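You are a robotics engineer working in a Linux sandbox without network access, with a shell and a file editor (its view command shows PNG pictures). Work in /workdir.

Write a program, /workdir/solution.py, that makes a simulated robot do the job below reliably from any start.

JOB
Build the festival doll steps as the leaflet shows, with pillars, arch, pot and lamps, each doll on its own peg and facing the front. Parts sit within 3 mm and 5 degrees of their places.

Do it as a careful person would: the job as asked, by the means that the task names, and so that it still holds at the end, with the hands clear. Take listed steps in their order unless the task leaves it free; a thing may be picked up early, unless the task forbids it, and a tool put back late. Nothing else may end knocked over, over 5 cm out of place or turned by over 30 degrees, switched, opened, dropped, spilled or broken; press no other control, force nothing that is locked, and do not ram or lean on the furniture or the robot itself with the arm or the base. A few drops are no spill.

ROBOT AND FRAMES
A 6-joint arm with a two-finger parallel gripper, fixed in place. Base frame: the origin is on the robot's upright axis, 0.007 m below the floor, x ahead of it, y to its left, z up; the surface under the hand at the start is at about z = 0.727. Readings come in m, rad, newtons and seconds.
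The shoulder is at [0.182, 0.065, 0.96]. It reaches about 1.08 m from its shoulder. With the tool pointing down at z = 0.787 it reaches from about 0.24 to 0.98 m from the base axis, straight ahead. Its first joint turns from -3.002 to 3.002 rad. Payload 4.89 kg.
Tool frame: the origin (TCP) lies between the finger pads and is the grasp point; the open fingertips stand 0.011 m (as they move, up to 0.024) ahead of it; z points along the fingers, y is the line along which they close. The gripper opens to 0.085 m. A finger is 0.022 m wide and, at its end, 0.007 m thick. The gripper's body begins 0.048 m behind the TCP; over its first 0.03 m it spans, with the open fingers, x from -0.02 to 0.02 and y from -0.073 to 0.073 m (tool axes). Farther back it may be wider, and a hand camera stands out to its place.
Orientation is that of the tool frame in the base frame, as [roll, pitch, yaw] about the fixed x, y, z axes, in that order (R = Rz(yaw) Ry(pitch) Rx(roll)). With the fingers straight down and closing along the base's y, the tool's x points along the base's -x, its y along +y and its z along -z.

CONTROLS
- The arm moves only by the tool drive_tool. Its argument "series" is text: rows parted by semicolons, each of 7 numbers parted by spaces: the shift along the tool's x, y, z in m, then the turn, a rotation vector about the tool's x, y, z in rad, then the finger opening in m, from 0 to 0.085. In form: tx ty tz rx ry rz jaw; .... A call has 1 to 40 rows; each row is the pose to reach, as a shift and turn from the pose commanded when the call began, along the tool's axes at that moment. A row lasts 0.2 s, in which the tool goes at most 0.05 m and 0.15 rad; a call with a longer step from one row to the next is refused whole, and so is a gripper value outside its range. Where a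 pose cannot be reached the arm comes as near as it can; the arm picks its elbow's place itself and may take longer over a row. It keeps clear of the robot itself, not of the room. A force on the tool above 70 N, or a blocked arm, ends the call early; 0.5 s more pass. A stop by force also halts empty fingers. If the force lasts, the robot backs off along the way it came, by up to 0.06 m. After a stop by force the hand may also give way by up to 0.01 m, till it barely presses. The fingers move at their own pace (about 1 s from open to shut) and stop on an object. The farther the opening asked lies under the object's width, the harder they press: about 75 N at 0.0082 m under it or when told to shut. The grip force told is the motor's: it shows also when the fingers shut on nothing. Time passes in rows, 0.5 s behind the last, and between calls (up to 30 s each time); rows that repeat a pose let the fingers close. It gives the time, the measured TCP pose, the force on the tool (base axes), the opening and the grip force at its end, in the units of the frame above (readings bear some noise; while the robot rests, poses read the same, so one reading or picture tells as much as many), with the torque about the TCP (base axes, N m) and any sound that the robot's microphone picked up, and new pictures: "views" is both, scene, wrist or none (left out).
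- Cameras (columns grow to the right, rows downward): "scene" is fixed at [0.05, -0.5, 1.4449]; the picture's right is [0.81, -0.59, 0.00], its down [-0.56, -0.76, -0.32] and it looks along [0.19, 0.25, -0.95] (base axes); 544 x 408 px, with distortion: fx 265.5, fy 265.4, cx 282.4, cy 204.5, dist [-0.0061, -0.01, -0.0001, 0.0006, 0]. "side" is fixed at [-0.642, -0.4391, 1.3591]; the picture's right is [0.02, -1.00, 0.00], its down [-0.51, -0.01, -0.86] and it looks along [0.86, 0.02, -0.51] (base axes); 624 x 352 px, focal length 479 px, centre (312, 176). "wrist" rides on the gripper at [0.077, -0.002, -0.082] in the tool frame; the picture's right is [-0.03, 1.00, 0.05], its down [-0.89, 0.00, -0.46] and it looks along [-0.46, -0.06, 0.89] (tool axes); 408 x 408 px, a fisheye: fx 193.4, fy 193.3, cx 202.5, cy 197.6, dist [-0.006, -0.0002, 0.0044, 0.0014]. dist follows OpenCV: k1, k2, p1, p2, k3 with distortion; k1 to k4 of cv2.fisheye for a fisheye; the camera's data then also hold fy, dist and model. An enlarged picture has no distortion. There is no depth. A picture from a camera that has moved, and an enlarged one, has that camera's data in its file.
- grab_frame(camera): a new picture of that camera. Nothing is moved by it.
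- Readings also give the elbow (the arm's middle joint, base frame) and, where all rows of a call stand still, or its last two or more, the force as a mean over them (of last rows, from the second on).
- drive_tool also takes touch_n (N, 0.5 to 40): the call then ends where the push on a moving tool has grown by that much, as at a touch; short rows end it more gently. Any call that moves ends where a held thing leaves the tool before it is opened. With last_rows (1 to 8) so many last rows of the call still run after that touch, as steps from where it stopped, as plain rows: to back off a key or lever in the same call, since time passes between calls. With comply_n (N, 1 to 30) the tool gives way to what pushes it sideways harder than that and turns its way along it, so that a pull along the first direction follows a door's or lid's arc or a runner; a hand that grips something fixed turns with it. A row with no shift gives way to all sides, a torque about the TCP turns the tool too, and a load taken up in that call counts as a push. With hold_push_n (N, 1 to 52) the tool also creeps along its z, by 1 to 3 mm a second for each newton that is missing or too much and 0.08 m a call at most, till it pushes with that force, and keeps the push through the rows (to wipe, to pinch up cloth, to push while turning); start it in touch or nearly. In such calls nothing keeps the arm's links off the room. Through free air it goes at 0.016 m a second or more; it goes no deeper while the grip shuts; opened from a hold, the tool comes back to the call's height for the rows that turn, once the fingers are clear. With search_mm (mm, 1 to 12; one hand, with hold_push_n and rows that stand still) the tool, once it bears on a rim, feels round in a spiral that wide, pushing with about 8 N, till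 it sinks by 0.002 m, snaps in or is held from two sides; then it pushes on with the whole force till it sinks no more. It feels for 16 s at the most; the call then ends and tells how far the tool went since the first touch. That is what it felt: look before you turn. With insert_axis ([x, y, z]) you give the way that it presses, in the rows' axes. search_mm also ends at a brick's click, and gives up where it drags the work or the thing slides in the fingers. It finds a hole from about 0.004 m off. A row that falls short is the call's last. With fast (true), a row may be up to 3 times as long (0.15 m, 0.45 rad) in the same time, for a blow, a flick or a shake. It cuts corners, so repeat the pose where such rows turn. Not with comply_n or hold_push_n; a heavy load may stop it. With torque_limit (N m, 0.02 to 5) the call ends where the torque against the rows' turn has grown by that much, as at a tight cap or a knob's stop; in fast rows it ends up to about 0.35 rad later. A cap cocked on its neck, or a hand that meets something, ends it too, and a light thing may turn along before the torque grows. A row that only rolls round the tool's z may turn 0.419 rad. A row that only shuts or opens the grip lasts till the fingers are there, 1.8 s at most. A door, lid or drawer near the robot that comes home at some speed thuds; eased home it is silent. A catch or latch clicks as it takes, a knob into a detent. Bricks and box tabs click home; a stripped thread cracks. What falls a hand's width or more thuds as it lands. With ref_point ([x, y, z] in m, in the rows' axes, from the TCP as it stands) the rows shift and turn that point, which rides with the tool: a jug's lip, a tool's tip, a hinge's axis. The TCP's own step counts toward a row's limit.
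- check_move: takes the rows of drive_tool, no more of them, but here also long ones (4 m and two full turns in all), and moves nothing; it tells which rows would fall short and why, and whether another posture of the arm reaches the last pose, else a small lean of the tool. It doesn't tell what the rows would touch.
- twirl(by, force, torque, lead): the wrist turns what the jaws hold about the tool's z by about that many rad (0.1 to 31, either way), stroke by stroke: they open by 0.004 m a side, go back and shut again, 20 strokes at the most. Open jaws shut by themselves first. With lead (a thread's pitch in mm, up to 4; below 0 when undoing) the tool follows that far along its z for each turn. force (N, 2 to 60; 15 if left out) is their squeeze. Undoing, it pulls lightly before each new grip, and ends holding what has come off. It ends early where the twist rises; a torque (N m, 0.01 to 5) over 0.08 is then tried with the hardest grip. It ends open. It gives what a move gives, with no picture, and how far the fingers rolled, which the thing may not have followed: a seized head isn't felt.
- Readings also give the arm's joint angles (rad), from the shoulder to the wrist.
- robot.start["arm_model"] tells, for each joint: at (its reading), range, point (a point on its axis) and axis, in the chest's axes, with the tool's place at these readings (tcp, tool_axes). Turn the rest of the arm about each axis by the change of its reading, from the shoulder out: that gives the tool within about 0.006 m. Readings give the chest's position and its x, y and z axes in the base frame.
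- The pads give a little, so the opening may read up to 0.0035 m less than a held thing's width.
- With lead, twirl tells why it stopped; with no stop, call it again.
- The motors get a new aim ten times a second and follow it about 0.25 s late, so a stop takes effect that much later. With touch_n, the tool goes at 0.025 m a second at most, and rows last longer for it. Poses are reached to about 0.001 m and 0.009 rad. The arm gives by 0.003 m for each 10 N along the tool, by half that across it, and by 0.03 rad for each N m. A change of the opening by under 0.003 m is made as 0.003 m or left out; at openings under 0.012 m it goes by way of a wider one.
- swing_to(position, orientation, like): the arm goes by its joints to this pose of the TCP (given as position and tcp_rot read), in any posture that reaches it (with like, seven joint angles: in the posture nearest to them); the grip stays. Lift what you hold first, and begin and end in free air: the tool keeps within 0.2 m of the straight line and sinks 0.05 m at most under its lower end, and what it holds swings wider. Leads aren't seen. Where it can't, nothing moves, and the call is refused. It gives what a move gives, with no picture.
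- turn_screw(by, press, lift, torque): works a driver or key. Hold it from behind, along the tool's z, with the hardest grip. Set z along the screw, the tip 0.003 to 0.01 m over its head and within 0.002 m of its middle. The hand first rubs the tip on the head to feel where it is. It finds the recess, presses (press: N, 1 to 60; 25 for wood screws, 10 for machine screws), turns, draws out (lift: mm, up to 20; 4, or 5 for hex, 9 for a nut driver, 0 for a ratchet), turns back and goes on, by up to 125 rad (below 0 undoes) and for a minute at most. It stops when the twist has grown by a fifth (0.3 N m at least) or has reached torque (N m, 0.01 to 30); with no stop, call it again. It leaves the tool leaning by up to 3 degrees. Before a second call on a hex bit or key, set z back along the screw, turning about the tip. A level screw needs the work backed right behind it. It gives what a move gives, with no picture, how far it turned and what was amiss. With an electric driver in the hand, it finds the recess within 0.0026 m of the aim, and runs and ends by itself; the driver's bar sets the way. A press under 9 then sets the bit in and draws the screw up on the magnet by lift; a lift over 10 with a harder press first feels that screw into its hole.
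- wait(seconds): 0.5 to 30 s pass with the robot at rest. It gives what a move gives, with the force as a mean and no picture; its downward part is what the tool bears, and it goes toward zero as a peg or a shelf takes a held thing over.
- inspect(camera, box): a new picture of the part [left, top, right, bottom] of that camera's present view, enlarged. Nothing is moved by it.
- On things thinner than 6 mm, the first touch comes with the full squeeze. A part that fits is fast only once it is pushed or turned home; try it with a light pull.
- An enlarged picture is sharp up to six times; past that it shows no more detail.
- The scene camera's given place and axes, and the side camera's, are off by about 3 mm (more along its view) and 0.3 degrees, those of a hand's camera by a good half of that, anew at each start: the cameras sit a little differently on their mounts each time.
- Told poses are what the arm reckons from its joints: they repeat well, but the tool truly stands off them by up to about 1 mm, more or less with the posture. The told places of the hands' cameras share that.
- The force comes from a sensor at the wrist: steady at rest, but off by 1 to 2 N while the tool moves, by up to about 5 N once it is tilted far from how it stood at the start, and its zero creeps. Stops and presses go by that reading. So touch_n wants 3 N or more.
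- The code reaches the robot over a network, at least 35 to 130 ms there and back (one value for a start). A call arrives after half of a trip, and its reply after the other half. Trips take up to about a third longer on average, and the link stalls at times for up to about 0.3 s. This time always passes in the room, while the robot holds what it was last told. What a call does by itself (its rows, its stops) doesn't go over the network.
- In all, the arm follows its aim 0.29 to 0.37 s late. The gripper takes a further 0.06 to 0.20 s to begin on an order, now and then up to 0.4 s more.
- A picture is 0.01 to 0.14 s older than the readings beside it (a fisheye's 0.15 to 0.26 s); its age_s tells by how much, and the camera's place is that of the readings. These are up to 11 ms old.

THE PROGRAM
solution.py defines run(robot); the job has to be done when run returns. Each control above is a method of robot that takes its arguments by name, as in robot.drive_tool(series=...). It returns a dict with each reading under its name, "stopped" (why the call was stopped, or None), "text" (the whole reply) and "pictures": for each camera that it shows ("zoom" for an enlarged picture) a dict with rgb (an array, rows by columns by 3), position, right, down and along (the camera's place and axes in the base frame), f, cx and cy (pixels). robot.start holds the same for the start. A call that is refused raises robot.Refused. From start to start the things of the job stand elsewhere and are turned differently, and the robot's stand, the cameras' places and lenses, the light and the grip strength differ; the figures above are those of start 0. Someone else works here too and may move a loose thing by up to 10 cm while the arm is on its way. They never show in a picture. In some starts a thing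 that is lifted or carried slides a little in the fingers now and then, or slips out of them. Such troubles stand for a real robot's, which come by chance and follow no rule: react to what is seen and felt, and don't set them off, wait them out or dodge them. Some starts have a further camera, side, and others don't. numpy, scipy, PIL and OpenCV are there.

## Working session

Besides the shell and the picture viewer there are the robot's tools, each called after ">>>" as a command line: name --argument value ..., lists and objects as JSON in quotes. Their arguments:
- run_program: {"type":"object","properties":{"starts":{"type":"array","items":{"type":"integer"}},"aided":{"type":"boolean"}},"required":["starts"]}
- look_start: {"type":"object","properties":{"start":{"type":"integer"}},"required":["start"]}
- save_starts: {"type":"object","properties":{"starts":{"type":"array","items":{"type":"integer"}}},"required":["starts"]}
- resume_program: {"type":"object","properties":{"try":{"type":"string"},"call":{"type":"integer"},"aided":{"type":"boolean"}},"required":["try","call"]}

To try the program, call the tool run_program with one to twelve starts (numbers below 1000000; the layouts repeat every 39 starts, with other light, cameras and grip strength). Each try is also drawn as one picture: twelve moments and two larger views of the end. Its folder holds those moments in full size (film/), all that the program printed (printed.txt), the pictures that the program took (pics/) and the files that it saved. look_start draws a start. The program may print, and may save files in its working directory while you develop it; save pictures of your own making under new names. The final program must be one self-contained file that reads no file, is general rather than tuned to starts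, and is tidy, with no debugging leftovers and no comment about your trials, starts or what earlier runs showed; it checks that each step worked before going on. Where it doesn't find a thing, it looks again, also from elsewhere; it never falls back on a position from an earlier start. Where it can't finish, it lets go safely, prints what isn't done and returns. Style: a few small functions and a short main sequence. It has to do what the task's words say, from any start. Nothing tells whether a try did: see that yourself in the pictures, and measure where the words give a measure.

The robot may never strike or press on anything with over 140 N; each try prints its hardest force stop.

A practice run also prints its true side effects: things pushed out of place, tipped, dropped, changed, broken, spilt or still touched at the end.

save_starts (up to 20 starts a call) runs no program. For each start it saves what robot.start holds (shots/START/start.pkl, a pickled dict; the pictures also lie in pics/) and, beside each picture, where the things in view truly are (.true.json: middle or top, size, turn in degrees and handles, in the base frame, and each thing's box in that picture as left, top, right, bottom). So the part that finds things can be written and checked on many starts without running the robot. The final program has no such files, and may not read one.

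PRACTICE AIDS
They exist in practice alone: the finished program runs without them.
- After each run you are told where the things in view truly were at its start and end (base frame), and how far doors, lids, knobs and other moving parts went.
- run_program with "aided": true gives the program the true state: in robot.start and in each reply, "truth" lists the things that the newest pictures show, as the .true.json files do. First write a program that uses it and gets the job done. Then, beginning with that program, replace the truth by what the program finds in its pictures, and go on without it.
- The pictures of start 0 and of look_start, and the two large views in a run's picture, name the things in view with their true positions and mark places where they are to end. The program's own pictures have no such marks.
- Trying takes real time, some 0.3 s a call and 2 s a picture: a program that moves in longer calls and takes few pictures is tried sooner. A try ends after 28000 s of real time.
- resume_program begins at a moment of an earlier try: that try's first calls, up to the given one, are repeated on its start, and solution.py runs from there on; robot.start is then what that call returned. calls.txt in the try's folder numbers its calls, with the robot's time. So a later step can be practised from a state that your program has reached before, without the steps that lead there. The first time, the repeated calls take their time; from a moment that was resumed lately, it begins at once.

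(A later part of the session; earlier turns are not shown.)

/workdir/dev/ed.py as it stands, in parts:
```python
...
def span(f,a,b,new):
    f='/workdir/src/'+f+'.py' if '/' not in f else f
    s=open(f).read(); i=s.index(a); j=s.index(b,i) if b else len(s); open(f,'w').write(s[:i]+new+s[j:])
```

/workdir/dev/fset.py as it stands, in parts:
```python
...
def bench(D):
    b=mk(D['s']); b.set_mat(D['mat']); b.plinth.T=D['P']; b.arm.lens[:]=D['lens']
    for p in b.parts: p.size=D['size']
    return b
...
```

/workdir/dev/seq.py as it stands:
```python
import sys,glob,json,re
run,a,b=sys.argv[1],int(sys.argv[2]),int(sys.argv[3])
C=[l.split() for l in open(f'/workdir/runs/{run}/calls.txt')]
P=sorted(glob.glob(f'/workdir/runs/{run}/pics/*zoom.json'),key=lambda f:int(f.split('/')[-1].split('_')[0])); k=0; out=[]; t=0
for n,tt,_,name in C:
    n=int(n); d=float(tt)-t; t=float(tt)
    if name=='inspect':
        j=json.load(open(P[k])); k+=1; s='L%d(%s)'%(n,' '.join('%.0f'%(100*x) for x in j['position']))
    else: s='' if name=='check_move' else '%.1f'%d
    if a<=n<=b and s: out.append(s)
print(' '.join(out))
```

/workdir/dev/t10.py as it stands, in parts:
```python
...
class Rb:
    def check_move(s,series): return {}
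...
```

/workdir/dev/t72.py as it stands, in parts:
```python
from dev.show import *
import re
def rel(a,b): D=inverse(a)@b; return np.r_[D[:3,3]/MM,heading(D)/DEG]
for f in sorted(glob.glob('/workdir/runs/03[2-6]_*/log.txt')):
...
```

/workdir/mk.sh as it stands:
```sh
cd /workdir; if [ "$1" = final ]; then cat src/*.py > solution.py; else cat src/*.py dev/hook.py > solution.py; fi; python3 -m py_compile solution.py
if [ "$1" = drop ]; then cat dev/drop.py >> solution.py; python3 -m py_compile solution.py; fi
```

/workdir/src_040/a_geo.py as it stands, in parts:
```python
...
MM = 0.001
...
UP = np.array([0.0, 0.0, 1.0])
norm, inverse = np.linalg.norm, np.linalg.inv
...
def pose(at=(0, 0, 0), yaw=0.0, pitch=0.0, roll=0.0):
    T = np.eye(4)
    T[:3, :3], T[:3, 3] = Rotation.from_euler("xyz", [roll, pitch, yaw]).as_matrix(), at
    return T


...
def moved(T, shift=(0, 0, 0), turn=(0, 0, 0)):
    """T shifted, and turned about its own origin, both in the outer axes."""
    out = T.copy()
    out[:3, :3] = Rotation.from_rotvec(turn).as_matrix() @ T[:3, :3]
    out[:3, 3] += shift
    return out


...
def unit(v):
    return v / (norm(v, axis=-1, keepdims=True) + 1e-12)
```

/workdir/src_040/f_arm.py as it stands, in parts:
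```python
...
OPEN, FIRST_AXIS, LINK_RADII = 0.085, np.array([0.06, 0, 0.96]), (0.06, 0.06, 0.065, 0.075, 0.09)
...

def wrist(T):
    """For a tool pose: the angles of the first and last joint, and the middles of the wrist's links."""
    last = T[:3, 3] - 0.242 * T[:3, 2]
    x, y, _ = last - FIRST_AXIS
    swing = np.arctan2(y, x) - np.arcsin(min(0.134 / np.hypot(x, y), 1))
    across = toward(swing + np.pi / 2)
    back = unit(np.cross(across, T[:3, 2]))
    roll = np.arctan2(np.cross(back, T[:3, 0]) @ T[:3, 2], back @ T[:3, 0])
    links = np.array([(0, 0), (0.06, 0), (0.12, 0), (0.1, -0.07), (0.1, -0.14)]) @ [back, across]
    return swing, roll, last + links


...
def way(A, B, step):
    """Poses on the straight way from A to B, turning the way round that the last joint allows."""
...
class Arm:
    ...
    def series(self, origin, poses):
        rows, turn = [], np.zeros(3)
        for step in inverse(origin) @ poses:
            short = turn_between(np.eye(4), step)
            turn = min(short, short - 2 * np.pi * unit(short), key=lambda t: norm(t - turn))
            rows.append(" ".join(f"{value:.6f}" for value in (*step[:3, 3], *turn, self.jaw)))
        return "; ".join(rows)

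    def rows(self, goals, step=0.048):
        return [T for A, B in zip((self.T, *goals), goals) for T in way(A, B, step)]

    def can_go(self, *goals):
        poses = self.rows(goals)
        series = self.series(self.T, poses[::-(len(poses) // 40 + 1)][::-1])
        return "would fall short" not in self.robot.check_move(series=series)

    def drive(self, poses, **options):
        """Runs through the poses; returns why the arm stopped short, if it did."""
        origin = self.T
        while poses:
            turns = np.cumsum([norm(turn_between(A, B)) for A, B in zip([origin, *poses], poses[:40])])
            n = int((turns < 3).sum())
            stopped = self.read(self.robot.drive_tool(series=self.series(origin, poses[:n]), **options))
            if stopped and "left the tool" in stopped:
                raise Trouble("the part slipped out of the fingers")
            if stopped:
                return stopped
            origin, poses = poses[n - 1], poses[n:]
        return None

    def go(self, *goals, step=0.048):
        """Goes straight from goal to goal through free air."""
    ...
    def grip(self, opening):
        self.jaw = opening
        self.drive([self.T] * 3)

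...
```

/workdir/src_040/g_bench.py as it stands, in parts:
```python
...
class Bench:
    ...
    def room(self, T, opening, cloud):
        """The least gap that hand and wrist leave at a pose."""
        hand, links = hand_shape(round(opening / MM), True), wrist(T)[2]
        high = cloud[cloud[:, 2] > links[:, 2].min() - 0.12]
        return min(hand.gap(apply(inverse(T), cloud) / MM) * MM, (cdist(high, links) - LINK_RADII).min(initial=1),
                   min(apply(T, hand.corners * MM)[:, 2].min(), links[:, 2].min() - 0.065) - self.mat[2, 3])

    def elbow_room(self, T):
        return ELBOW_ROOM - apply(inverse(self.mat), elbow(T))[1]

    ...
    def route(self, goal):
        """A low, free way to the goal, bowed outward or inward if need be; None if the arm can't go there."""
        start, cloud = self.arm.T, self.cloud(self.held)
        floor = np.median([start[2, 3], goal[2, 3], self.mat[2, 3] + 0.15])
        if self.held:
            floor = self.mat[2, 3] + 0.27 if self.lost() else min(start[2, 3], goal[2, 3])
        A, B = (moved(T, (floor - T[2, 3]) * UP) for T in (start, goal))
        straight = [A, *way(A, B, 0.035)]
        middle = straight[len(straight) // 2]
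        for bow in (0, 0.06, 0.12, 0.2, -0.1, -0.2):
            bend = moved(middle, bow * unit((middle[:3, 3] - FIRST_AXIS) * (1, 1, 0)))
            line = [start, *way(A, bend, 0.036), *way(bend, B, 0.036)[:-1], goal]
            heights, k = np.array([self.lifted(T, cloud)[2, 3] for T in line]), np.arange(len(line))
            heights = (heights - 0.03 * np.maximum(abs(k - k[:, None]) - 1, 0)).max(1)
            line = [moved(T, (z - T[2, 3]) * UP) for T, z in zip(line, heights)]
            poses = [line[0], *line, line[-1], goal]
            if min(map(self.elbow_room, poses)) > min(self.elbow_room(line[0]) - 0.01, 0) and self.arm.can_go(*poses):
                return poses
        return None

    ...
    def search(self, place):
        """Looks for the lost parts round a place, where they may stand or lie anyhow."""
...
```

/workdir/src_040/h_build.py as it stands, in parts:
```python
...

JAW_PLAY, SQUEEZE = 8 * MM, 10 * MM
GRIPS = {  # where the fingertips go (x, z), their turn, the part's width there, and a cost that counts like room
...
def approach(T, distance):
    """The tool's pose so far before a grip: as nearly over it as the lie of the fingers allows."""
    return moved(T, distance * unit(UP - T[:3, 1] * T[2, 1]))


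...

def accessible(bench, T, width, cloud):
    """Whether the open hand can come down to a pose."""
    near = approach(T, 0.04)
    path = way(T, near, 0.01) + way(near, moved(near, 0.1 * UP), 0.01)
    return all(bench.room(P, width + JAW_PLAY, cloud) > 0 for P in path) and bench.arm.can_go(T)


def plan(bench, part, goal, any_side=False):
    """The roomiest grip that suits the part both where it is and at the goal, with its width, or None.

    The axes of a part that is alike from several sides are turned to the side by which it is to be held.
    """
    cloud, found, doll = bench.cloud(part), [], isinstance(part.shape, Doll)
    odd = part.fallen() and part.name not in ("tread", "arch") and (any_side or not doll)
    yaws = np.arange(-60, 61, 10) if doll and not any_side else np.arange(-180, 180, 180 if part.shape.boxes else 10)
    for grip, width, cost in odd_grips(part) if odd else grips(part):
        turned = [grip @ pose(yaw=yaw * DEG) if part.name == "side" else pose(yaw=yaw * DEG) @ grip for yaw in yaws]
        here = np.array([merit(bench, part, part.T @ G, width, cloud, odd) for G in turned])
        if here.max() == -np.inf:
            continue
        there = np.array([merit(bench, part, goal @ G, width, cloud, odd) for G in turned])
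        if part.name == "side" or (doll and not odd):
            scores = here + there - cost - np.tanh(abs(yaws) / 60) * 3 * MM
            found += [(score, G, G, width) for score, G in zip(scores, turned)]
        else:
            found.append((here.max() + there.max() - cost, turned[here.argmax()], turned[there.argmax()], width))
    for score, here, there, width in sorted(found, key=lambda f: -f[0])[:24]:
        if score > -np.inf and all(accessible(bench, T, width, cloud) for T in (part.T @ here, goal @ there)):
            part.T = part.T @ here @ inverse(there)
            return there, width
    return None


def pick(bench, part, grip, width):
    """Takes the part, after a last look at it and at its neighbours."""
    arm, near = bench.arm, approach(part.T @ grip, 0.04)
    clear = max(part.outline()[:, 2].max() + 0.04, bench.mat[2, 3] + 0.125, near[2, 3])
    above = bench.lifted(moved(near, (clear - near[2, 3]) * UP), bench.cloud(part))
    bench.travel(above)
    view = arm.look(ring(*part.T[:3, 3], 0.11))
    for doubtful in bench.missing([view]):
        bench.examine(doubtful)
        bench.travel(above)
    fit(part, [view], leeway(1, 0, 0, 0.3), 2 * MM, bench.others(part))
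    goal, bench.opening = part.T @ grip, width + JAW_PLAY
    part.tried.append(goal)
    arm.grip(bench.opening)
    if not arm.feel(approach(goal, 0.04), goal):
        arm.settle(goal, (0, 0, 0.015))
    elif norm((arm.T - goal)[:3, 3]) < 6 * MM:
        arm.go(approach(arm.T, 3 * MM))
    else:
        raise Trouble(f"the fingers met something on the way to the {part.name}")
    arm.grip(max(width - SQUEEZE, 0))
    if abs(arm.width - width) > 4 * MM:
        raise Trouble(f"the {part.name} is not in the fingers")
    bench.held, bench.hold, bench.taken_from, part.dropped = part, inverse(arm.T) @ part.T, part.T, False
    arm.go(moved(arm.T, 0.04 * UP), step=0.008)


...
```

```bash
cd /workdir && python3 dev/seq.py 040_start223 253 330; ls runs/040_start223/pics | grep png | sort -n | tail -42 | tr '\n' ' '
```

```text
L253(13 -34 90) 1.9 5.6 1.2 1.2 1.6 2.3 2.0 1.2 1.2 1.6 1.6 2.4 L268(34 -24 106) 3.2 L271(21 -20 106) 3.7 L274(25 -38 109) 3.6 L277(7 -35 106) 3.2 L280(12 -47 106) 5.7 L283(36 -14 106) 4.0 L286(34 -32 109) 4.0 L289(17 -34 106) 2.4 L292(25 -29 102) 3.1 L295(26 -17 102) 3.0 L298(13 -29 102) 3.1 L301(22 -22 102) 2.6 L304(17 -20 96) 2.2 L307(17 -20 96) 1.3 1.2 1.2 1.2 3.0 L314(36 -14 106) 4.0 L317(34 -32 109) 4.0 L320(17 -34 106) 2.4 L323(24 -29 102) 3.0 L326(26 -17 102) 3.0 L329(13 -30 102)
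236_zoom.png 239_zoom.png 247_zoom.png 258_zoom.png 264_zoom.png 269_zoom.png 272_zoom.png 275_zoom.png 278_zoom.png 284_zoom.png 300_zoom.png 303_zoom.png 306_zoom.png 309_zoom.png 313_zoom.png 316_zoom.png 320_zoom.png 323_zoom.png 326_zoom.png 329_zoom.png 332_zoom.png 335_zoom.png 338_zoom.png 341_zoom.png 349_zoom.png 352_zoom.png 355_zoom.png 358_zoom.png 361_zoom.png 365_zoom.png 368_zoom.png 371_zoom.png 374_zoom.png 381_zoom.png 384_zoom.png 387_zoom.png 391_zoom.png 394_zoom.png 397_zoom.png 400_zoom.png 403_zoom.png 406_zoom.png 
```

```bash
cd /workdir && python3 -c "
from PIL import Image
W=Image.new('RGB',(1500,500))
for i,n in enumerate((303,309,338)): W.paste(Image.open(f'runs/040_start223/pics/{n}_zoom.png').resize((500,500)),(500*i,0))
W.save('v/a.png')"
```

```text
(no output)
```

View /workdir/v/a.png

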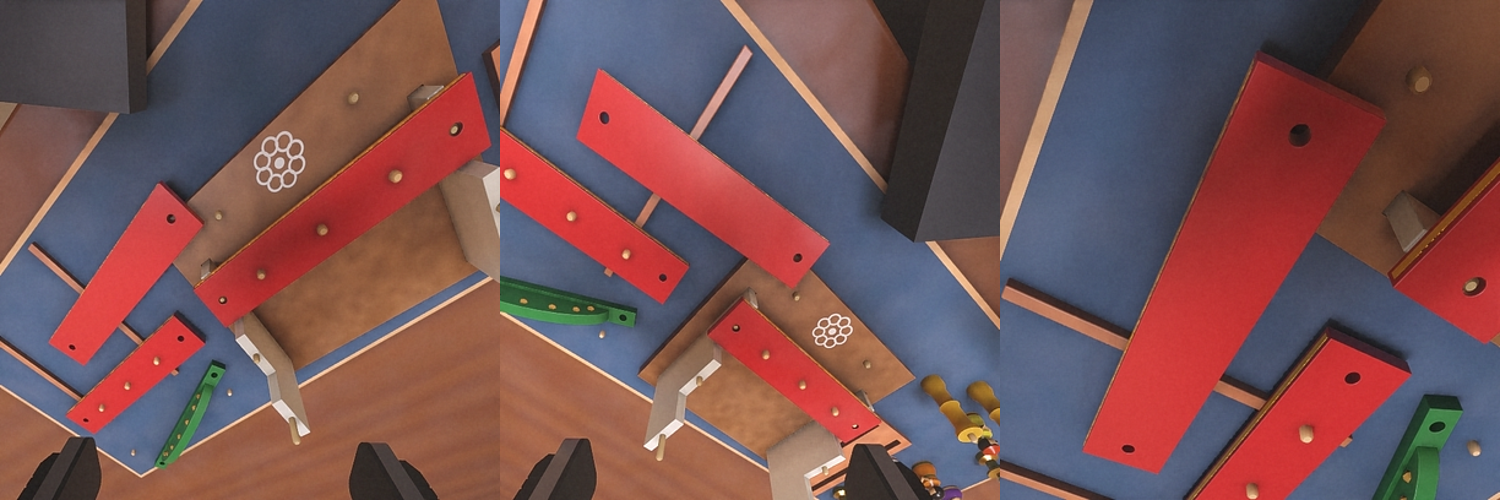

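```bash
cd /workdir && ./py - <<'E'
import pickle,re
out=pickle.load(open('runs/048_start223/out.pkl','rb'))
seen=set()
for T,t,n in out:
    k=re.sub(r'[-\d.]+','',t)[:45]+str('last pose' in t)
    if k not in seen: seen.add(k); print(n,t[:330])
print(sum('fall short' in t and not re.search(rf'\b{n} \(',t) for T,t,n in out))
E
grep -n -B6 -A3 "no room" runs/041_start229/log.txt | cut -c1-200 | head -30
```

```text
23 every row is in reach
30 would fall short: row 30 (row 30: the arm would meet the robot's body; short by 0.032 m and 0.0 rad; another posture of the arm reaches the last pose)
23 would fall short: row 20, 21, 22, 23 (row 20: the arm would meet the robot's body; short by 0.011 m and 0.07 rad; another posture of the arm reaches the last pose)
10 would fall short: row 9, 10 (row 9: the arm would meet the robot's body; short by 0.042 m and 0.0 rad; another posture of the arm reaches the last pose)
24 would fall short: row 22, 23, 24 (row 22: the arm would meet the robot's body; short by 0.006 m and 0.0 rad; another posture of the arm reaches the last pose)
34 would fall short: row 26, 27, 28, 29, 30, 31, 32, 33, 34 (row 26: the arm would meet the robot's body; short by 0.005 m and 0.122 rad; another posture of the arm reaches the last pose)
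18 would fall short: row 14, 15, 16, 17, 18 (row 14: the arm would meet the robot's body; short by 0.016 m and 0.087 rad; another posture of the arm reaches the last pose)
33 would fall short: row 23, 24, 25, 26, 27, 28, 29, 30, 31, 32, 33 (row 23: the arm would meet the robot's body; short by 0.002 m and 0.087 rad; another posture of the arm reaches the last pose)
0
93-205/280   ! check_move {'would fall short': "row 1, 2, 3, 4, 5, 6 (row 1: the arm would meet the robot's body; short by 0.018 m and 0.052 rad; no clear posture reaches the last pose from here; it d
94-206/280   ! check_move {'would fall short': "row 5, 6, 7, 8, 9, 10, 11, 12, 13, 14, 15, 16, 17, 18, 19, 20, 21, 22, 23 (row 5: the arm would meet the robot's body; short by 0.007 m and 0.122 rad; n
95-207/280   ! check_move {'would fall short': "row 1, 2, 3, 4, 5 (row 1: the arm would meet the robot's body; short by 0.01 m and 0.035 rad; no clear posture reaches the last pose from here; it does 
96-208/280   ! check_move {'would fall short': "row 1, 2, 3, 4, 5, 6 (row 1: the arm would meet the robot's body; short by 0.018 m and 0.07 rad; no clear posture reaches the last pose from here; it do
97-209/280   ! check_move {'would fall short': "row 21, 22, 23, 24 (row 21: the arm would meet the robot's body; short by 0.009 m and 0.157 rad; another posture of the arm reaches the last pose)"}
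98-210/280   ! check_move {'would fall short': "row 21, 22, 23, 24, 25, 26 (row 21: the arm would meet the robot's body; short by 0.005 m and 0.105 rad; no clear posture reaches the last pose from her
99:210/280 TROUBLE there is no room to take the tread turn_aside<bring<put<build<run
100-223/304   fit follow_plinth plinth [44, 45, 46] q0.82 [0.4 -0.0 0.0][0.0 0.0 0.0]
101-223/304 SEATED side [-0.4 -0.0 0.3] tilt 0.3 turn 0.2
102-223/304 SEATED side [0.2 -0.2 0.3] tilt 0.2 turn 0.2
```

```bash
cd /workdir && grep -l "passed its limit" runs/0[2-4]*/log.txt runs/0[2-4]*/printed.txt; ls -d runs/0[2-4]*_start* | wc -l; cat dev/ed.py; sed -n 1,22p src/a_geo.py
```

```text
runs/027_start132/log.txt
runs/041_start229/log.txt
runs/040_start229/printed.txt
runs/044_start229/printed.txt
runs/045_start229/printed.txt
125
def sub(f,a,b):
    f='/workdir/src/'+f+'.py' if '/' not in f else f
    s=open(f).read(); assert s.count(a)==1,(f,a,s.count(a)); open(f,'w').write(s.replace(a,b,1))
def span(f,a,b,new):
    f='/workdir/src/'+f+'.py' if '/' not in f else f
    s=open(f).read(); i=s.index(a); j=s.index(b,i) if b else len(s); open(f,'w').write(s[:i]+new+s[j:])
"""Builds the festival doll steps.

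Every part has a model of its edges, which is fitted to pictures of the hand's camera: to find the part, to
see how it sits in the fingers, to see its seat, and to check it afterwards. Models are in mm, the rest in m.
"""
from contextlib import suppress
from copy import copy
from functools import cache, cached_property
from itertools import islice, product

import cv2
import numpy as np
from scipy import fft, ndimage
from scipy.optimize import linear_sum_assignment
from scipy.spatial.distance import cdist
from scipy.spatial.transform import Rotation

MM = 0.001
DEG = np.pi / 180
UP = np.array([0.0, 0.0, 1.0])
norm, inverse = np.linalg.norm, np.linalg.inv
```

```bash
cd /workdir && grep -B4 "passed its limit" runs/027_start132/log.txt | cut -c1-150 | head -8; cat > dev/e76.py <<'E'
from dev.ed import *
span('f_arm','    def can_go(','    def drive(','''    def in_reach(self, *goals):
        """For each step of the straight way from goal to goal, whether the arm would get there."""
        poses = self.rows(goals)
        poses = poses[::-(len(poses) // 40 + 1)][::-1]
        verdict = self.robot.check_move(series=self.series(self.T, poses)).get("would fall short", "")
        short = re.findall(r"\\d+", verdict.partition("(")[0])
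        return [str(k + 1) not in short for k in range(len(poses))]

''')
sub('a_geo','from contextlib import suppress','import re\nfrom contextlib import suppress')
sub('f_arm','def wrist(T):','''def outward(T):
    """The level direction from the arm's first axis to a pose."""
    return unit((T[:3, 3] - FIRST_AXIS) * (1, 1, 0))


def wrist(T):''')
sub('g_bench','bow * unit((middle[:3, 3] - FIRST_AXIS) * (1, 1, 0))','bow * outward(middle)')
sub('g_bench','''            if min(map(self.elbow_room, poses)) > min(self.elbow_room(line[0]) - 0.01, 0) and self.arm.can_go(*poses):
''','''            roomy = min(map(self.elbow_room, poses)) > min(self.elbow_room(line[0]) - 0.01, 0)
            if roomy and all(self.arm.in_reach(*poses)):
''')
span('h_build','def accessible(','def plan(','''def accessible(bench, T, width, cloud):
    """Whether the open hand can come down to a pose, with some reach to spare toward the robot's own body."""
    near = approach(T, 0.04)
    over, spare = moved(near, 0.1 * UP), -4 * MM * outward(T)
    return (all(bench.room(P, width + JAW_PLAY, cloud) > 0 for P in way(T, near, 0.01) + way(near, over, 0.01))
            and all(bench.arm.in_reach(over, moved(T, spare))[-3:]))


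''')
sub('h_build','''            found.append((here.max() + there.max() - cost, turned[here.argmax()], turned[there.argmax()], width))
    for score, here, there, width in sorted(found, key=lambda f: -f[0])[:24]:
        if score > -np.inf and all(accessible(bench, T, width, cloud) for T in (part.T @ here, goal @ there)):
''','''            found += [(here[k] + there.max() - cost, turned[k], turned[there.argmax()], width)
                      for k in (here.argmax(), here.argmax() - len(yaws) // 2)]
    found = sorted((f for f in found if f[0] > -np.inf), key=lambda f: -f[0])
    for _, here, there, width in found[:16] + found[16::len(found) // 24 + 1]:
        if all(accessible(bench, T, width, cloud) for T in (part.T @ here, goal @ there)):
''')
sub('h_build','JAW_PLAY, SQUEEZE = 8 * MM, 10 * MM','JAW_PLAY, LIGHT_SQUEEZE, SQUEEZE = 8 * MM, 3.5 * MM, 10 * MM')
sub('h_build','''    arm.grip(max(width - SQUEEZE, 0))
''','''    if part.name == "tread" and width > SQUEEZE:  # eased off the battens, which a hard grip would force it against
        arm.grip(width - LIGHT_SQUEEZE)
        hold = inverse(arm.T) @ part.T
        arm.go(moved(arm.T, 2 * MM * UP))
        part.T = arm.T @ hold
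    arm.grip(max(width - SQUEEZE, 0))
''')
E
python3 -m dev.e76 && grep -n can_go src/* dev/hook.py dev/drop.py; sh mk.sh; awk 'length>120' src/*.py
```

```text
121/222   width 47.8
124/228   hold tread [34] q0 0.56 qz 0.87 qf 0.87 final q0.87 [-0.1 -0.3 3.9] [-0.1 0.1 0.1]
124/228   fit insert side [34] q0.00 [0.0 0.0 0.0][-0.0 0.0 -0.0]
124/228   fit insert side [34] q0.94 [-0.3 0.2 -0.0][-0.0 -0.0 -0.1]
129/238   ! drive_tool {'stopped': 'stopped in row 12: the force on the tool passed its limit at 164 N (the readings are from after the stop); the com
```

>>> run_program --starts '[223,229,262,268]'

```text
start 223: the program ran to its end; ended at 1320 s after 915 calls; force stops 0; side effects: none; picture: runs/049_start223/film.png
truly, at the start (base frame, m): doll steps plinth middle [0.317, -0.295, 0.735], turned -136.0 degrees; white stepped side middle [0.453, -0.213, 0.794], turned 47.0 degrees; white stepped side middle [0.486, -0.179, 0.794], turned 47.0 degrees; red tread middle [0.036, -0.377, 0.739], turned 50.0 degrees; red tread middle [0.081, -0.434, 0.739], turned -126.0 degrees; red tread middle [0.138, -0.469, 0.739], turned -131.0 degrees; gold pillar middle [0.347, -0.115, 0.769], turned 43.0 degrees; gold pillar middle [0.358, -0.061, 0.769], turned 103.0 degrees; green arch middle [0.208, -0.534, 0.744], turned 71.0 degrees; white doll middle [0.49, -0.127, 0.746], turned 172.0 degrees; orange doll middle [0.5, -0.078, 0.749], turned 20.0 degrees; purple doll middle [0.558, -0.023, 0.746], turned -26.0 degrees; blue doll middle [0.387, -0.011, 0.751], turned 115.0 degrees; pink doll middle [0.404, 0.047, 0.75], turned -55.0 degrees; yellow doll middle [0.409, -0.052, 0.751], turned -149.0 degrees; red doll middle [0.444,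 0.062, 0.755], turned 26.0 degrees
truly, at the end (base frame, m): doll steps plinth middle [0.317, -0.295, 0.735], turned -136.0 degrees; white stepped side middle [0.265, -0.37, 0.799], turned -136.0 degrees; white stepped side middle [0.393, -0.244, 0.799], turned -136.0 degrees; red tread middle [0.296, -0.273, 0.777], turned -136.0 degrees; red tread middle [0.329, -0.307, 0.814], turned -136.0 degrees; red tread middle [0.363, -0.341, 0.852], turned -136.0 degrees; gold pillar middle [0.426, -0.278, 0.899], turned 9.0 degrees; gold pillar middle [0.298, -0.403, 0.899], turned 72.0 degrees; green arch middle [0.361, -0.34, 0.958], turned 44.0 degrees; white doll middle [0.333, -0.237, 0.801], turned -136.0 degrees; orange doll middle [0.296, -0.272, 0.804], turned -135.0 degrees; purple doll middle [0.258, -0.309, 0.801], turned -136.0 degrees; blue doll middle [0.366, -0.271, 0.844], turned -135.0 degrees; pink doll middle [0.329, -0.307, 0.842], turned -135.0 degrees; yellow doll middle [0.292, -0.344, 0.844], turned -136.0 degrees; red doll middle [0.4, -0.304, 0.885], turned -135.0 degrees
Trying again: the purple is not in the fingers
Trying again: the purple is not where it was
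The doll steps are built.
real 1342 s, cpu 157 s, 203 views

start 229: the program ran to its end; ended at 1274 s after 829 calls; force stops 0; side effects: none; picture: runs/049_start229/film.png
truly, at the start (base frame, m): doll steps plinth middle [0.388, -0.213, 0.733], turned -143.0 degrees; white stepped side middle [0.546, -0.16, 0.792], turned 43.0 degrees; white stepped side middle [0.581, -0.127, 0.792], turned 43.0 degrees; red tread middle [0.123, -0.303, 0.737], turned 45.0 degrees; red tread middle [0.155, -0.359, 0.737], turned 43.0 degrees; red tread middle [0.199, -0.416, 0.737], turned 36.0 degrees; gold pillar middle [0.444, -0.039, 0.767], turned -52.0 degrees; gold pillar middle [0.437, 0.011, 0.767], turned -26.0 degrees; green arch middle [0.247, -0.458, 0.743], turned -138.0 degrees; white doll middle [0.604, -0.081, 0.744], turned -128.0 degrees; orange doll middle [0.53, -0.023, 0.747], turned -125.0 degrees; purple doll middle [0.684, 0.007, 0.744], turned -6.0 degrees; blue doll middle [0.653, -0.119, 0.749], turned 31.0 degrees; pink doll middle [0.531, 0.077, 0.748], turned -113.0 degrees; yellow doll middle [0.573, 0.132, 0.749], turned -138.0 degrees; red doll middle [0.694, -0.112, 0.753], turned -25.0 degrees
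truly, at the end (base frame, m): doll steps plinth middle [0.388, -0.213, 0.733], turned -143.0 degrees; white stepped side middle [0.325, -0.282, 0.798], turned -143.0 degrees; white stepped side middle [0.471, -0.172, 0.798], turned -143.0 degrees; red tread middle [0.399, -0.227, 0.813], turned 37.0 degrees; red tread middle [0.427, -0.265, 0.852], turned 36.0 degrees; red tread middle [0.369, -0.188, 0.775], turned 37.0 degrees; gold pillar middle [0.354, -0.32, 0.899], turned -87.0 degrees; gold pillar middle [0.5, -0.21, 0.899], turned -51.0 degrees; green arch middle [0.428, -0.266, 0.959], turned -143.0 degrees; white doll middle [0.411, -0.156, 0.8], turned -143.0 degrees; orange doll middle [0.369, -0.188, 0.802], turned -142.0 degrees; purple doll middle [0.327, -0.22, 0.8], turned -143.0 degrees; blue doll middle [0.441, -0.195, 0.843], turned -143.0 degrees; pink doll middle [0.398, -0.227, 0.842], turned -143.0 degrees; yellow doll middle [0.357, -0.258, 0.843], turned -143.0 degrees; red doll middle [0.469, -0.233, 0.885], turned -143.0 degrees
The doll steps are built.
real 1286 s, cpu 137 s, 194 views

start 262: the program ran to its end; ended at 1325 s after 935 calls; force stops 0; side effects: none; picture: runs/049_start262/film.png
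truly, at the start (base frame, m): doll steps plinth middle [0.317, -0.295, 0.735], turned -136.0 degrees; white stepped side middle [0.453, -0.213, 0.794], turned 47.0 degrees; white stepped side middle [0.486, -0.179, 0.794], turned 47.0 degrees; red tread middle [0.036, -0.377, 0.739], turned 50.0 degrees; red tread middle [0.081, -0.434, 0.739], turned -126.0 degrees; red tread middle [0.138, -0.469, 0.739], turned -131.0 degrees; gold pillar middle [0.347, -0.115, 0.769], turned 43.0 degrees; gold pillar middle [0.358, -0.061, 0.769], turned 103.0 degrees; green arch middle [0.208, -0.534, 0.744], turned 71.0 degrees; white doll middle [0.49, -0.127, 0.746], turned 172.0 degrees; orange doll middle [0.5, -0.078, 0.749], turned 20.0 degrees; purple doll middle [0.558, -0.023, 0.746], turned -26.0 degrees; blue doll middle [0.387, -0.011, 0.751], turned 115.0 degrees; pink doll middle [0.404, 0.047, 0.75], turned -55.0 degrees; yellow doll middle [0.409, -0.052, 0.751], turned -149.0 degrees; red doll middle [0.444, 0.061, 0.755], turned 26.0 degrees
truly, at the end (base frame, m): doll steps plinth middle [0.317, -0.295, 0.735], turned -136.0 degrees; white stepped side middle [0.265, -0.37, 0.799], turned -136.0 degrees; white stepped side middle [0.393, -0.244, 0.799], turned -135.0 degrees; red tread middle [0.363, -0.341, 0.852], turned -136.0 degrees; red tread middle [0.329, -0.306, 0.814], turned -136.0 degrees; red tread middle [0.296, -0.274, 0.777], turned -136.0 degrees; gold pillar middle [0.298, -0.404, 0.899], turned 32.0 degrees; gold pillar middle [0.427, -0.277, 0.899], turned 101.0 degrees; green arch middle [0.362, -0.341, 0.958], turned 44.0 degrees; white doll middle [0.333, -0.238, 0.801], turned -137.0 degrees; orange doll middle [0.296, -0.274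, 0.804], turned -136.0 degrees; purple doll middle [0.259, -0.31, 0.801], turned -135.0 degrees; blue doll middle [0.366, -0.27, 0.844], turned -136.0 degrees; pink doll middle [0.33, -0.306, 0.842], turned -136.0 degrees; yellow doll middle [0.292, -0.343, 0.844], turned -136.0 degrees; red doll middle [0.399, -0.305, 0.885], turned -136.0 degrees
The doll steps are built.
real 1384 s, cpu 146 s, 193 views

start 268: the program ran to its end; ended at 1503 s after 976 calls; force stops 0; side effects: none; picture: runs/049_start268/film.png
truly, at the start (base frame, m): doll steps plinth middle [0.388, -0.213, 0.733], turned -143.0 degrees; white stepped side middle [0.546, -0.16, 0.792], turned 43.0 degrees; white stepped side middle [0.581, -0.127, 0.792], turned 43.0 degrees; red tread middle [0.123, -0.303, 0.737], turned 45.0 degrees; red tread middle [0.155, -0.359, 0.737], turned 43.0 degrees; red tread middle [0.199, -0.416, 0.737], turned 36.0 degrees; gold pillar middle [0.444, -0.039, 0.767], turned -52.0 degrees; gold pillar middle [0.437, 0.011, 0.767], turned -26.0 degrees; green arch middle [0.247, -0.458, 0.743], turned -138.0 degrees; white doll middle [0.604, -0.081, 0.744], turned -128.0 degrees; orange doll middle [0.53, -0.023, 0.747], turned -125.0 degrees; purple doll middle [0.684, 0.007, 0.744], turned -6.0 degrees; blue doll middle [0.653, -0.119, 0.749], turned 31.0 degrees; pink doll middle [0.531, 0.077, 0.748], turned -113.0 degrees; yellow doll middle [0.573, 0.132, 0.749], turned -138.0 degrees; red doll middle [0.694, -0.112, 0.753], turned -25.0 degrees
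truly, at the end (base frame, m): doll steps plinth middle [0.388, -0.213, 0.733], turned -143.0 degrees; white stepped side middle [0.471, -0.172, 0.798], turned -143.0 degrees; white stepped side middle [0.325, -0.282, 0.798], turned -143.0 degrees; red tread middle [0.428, -0.265, 0.852], turned 37.0 degrees; red tread middle [0.399, -0.227, 0.813], turned -143.0 degrees; red tread middle [0.37, -0.189, 0.775], turned -143.0 degrees; gold pillar middle [0.354, -0.32, 0.899], turned -87.0 degrees; gold pillar middle [0.5, -0.211, 0.899], turned -51.0 degrees; green arch middle [0.427, -0.265, 0.959], turned 37.0 degrees; white doll middle [0.412, -0.157, 0.8], turned -143.0 degrees; orange doll middle [0.369, -0.189, 0.802], turned -143.0 degrees; purple doll middle [0.328, -0.22, 0.8], turned -142.0 degrees; blue doll middle [0.441, -0.196, 0.843], turned -143.0 degrees; pink doll middle [0.398, -0.228, 0.842], turned -144.0 degrees; yellow doll middle [0.356, -0.259, 0.843], turned -143.0 degrees; red doll middle [0.469, -0.233, 0.885], turned -143.0 degrees
Trying again: the white is not in the fingers
Trying again: the white is not where it was
The doll steps are built.
real 1518 s, cpu 165 s, 223 views
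```

```bash
cd /workdir && grep -A6 "passed its limit" runs/027_start132/log.txt | cut -c1-170 | head -9; grep -A14 "def press" runs/027_start132/solution.py; ls -d runs/*start132; grep -h "hold tread" runs/049*/log.txt | cut -c1-130 | awk 'NR%2==1'
```

```text
129/238   ! drive_tool {'stopped': 'stopped in row 12: the force on the tool passed its limit at 164 N (the readings are from after the stop); the commanded pose is now t
130/238   ! drive_tool {'stopped': "stopped in row 1: the force on the tool changed by as much as was asked; the commanded pose now lies on the row's line, as far along a
130/238   insert from [0.1 0.1 11.9][-0.0 0.3 0.3] first 6.8 to [0.1 0.9 6.7] F [-0.3 -0.1 1.2]
131/238   hold tread [35] q0 0.44 qz 0.80 qf 0.79 final q0.80 [-0.1 0.0 6.6] [0.0 -0.1 0.2]
132/240   ! drive_tool {'stops so far': '1, the hardest at 164 N'}
133/242   ! drive_tool {'stops so far': '1, the hardest at 164 N'}
135/245   ! drive_tool {'stops so far': '1, the hardest at 164 N'}
    def press(self, depth):
        """Goes down until the held part bears, giving way to the chamfers that it meets."""
        floor = self.T[2, 3] - depth
        self.feel(moved(self.T, -(depth + 4 * MM) * UP), 4, MM)
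        for _ in range(3):
            z = self.T[2, 3]
            if z > floor + MM:
                self.drive(way(self.T, moved(self.T, (floor - 4 * MM - z) * UP), 0.5 * MM), touch_n=15, comply_n=1)
            if self.T[2, 3] > z - 0.7 * MM:
                return

    def grip(self, opening):
        self.jaw = opening
        self.drive([self.T] * 3)

runs/027_start132
166/267   hold tread [40] q0 0.57 qz 0.56 qf 0.74 final q0.74 [-2.1 -0.3 4.0] [0.1 4.6 -0.1]
201/318   hold tread [47] q0 0.62 qz 0.90 qf 0.92 final q0.92 [0.5 0.1 2.1] [1.7 -0.3 -1.0]
234/368   hold tread [54] q0 0.84 qz 0.87 qf 0.86 final q0.84 [-0.1 0.6 0.0] [-0.0 -0.1 -0.1]
146/250   hold tread [38] q0 0.79 qz 0.80 qf 0.80 final q0.79 [-0.3 -0.0 -0.0] [-0.0 -0.0 -0.0]
179/300   hold tread [45] q0 0.82 qz 0.82 qf 0.83 final q0.82 [-0.0 0.4 0.0] [-0.1 0.1 0.1]
213/353   hold tread [52] q0 0.83 qz 0.85 qf 0.85 final q0.83 [-0.5 -0.2 -0.0] [-0.3 0.0 -0.1]
144/254   hold tread [38] q0 0.83 qz 0.84 qf 0.83 final q0.83 [-0.2 0.4 0.0] [-0.2 -0.1 0.2]
176/304   hold tread [45] q0 0.83 qz 0.85 qf 0.85 final q0.83 [-0.0 0.3 -0.0] [-0.2 -0.3 -0.1]
293/386   hold tread [56] q0 0.78 qz 0.79 qf 0.81 final q0.78 [-0.1 0.5 -0.1] [-0.1 -0.2 -0.2]
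322/439   hold tread [61] q0 0.82 qz 0.84 qf 0.84 final q0.82 [-0.2 -0.3 -0.0] [0.2 -0.2 0.1]
151/257   hold tread [39] q0 0.75 qz 0.77 qf 0.79 final q0.75 [-0.1 0.0 0.0] [-0.2 -0.4 -0.1]
187/318   hold tread [46] q0 0.72 qz 0.74 qf 0.79 final q0.72 [-0.1 0.0 0.0] [-0.2 0.1 -0.0]
224/384   hold tread [53] q0 0.80 qz 0.80 qf 0.80 final q0.80 [0.0 0.3 -0.0] [-0.1 0.1 -0.0]
```

```bash
cd /workdir && grep -B12 "passed its limit" runs/027_start132/log.txt | cut -c1-130 | head -8; grep -c "" runs/027_start132/calls.txt; sed -n 122,133p runs/027_start132/calls.txt | tr '\n' ';'; cat runs/027_start132/printed.txt; tail -c 600 runs/027_start132/solution.py | head -c 300; python3 -m dev.show 027_start132 34 35
```

```text
97/185   hold side [28] q0 0.84 qz 0.84 qf 0.84 final q0.84 [0.4 0.2 -0.0] [-0.1 0.4 0.1]
102/192   fit examine side [29] q0.89 [-0.3 -0.2 -0.1][0.0 0.1 0.0]
105/196   fit examine side [29, 30] q0.89 [-0.3 -0.0 0.6][-0.4 0.2 0.1]
105/196 SEATED side [0.5 -0.1 0.0] tilt 0.2 turn 0.1
108/199   fit examine tread [31] q0.84 [0.3 -0.0 -0.6][-1.5 0.0 -0.1]
111/202   fit examine tread [31, 32] q0.81 [-0.0 -0.2 -0.1][0.0 -0.1 0.1]
113/202 PICK tread bring yaw 0 lean -0 [0 0 24] room 10.9
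116/209   fit pick tread [33] q0.90 [-0.1 0.1 0.0][0.0 -0.0 0.0]
649
122 221.9 s check_move;123 227.6 s drive_tool;124 227.7 s inspect;125 230.5 s drive_tool;126 231.8 s drive_tool;127 233.2 s drive_tool;128 234.5 s drive_tool;129 237.5 s drive_tool;130 238.1 s drive_tool;131 238.2 s inspect;132 240.5 s drive_tool;133 242.2 s drive_tool;The doll steps are built.
real 1319 s, cpu 106 s, 149 views
etattr__(s,n):
        def call(**k):
            o=getattr(s._r,n)(**k); _S['calls']+=1; _S['clock']=o.get('clock',_S['clock']); _S['truth']=o.get('truth')
            odd={a:b for a,b in o.items() if b and isinstance(b,str) and a!='text' and 'hardest' not in a and n!='inspect'}
            if odd 
```

View /workdir/v/a.png

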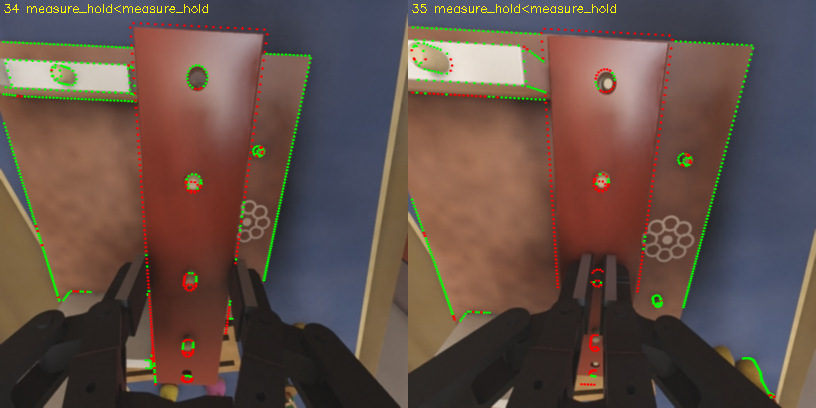

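```bash
cd /workdir && grep -n "arm.grip(" runs/027_start132/solution.py
```

```text
912:                self.arm.grip(OPEN)
1031:    arm.grip(0.0)
1083:    arm.grip(min(arm.width + JAW_PLAY, OPEN) if arm.jaw == 0 else arm.jaw)
1098:        bench.arm.grip(bench.arm.jaw)
```

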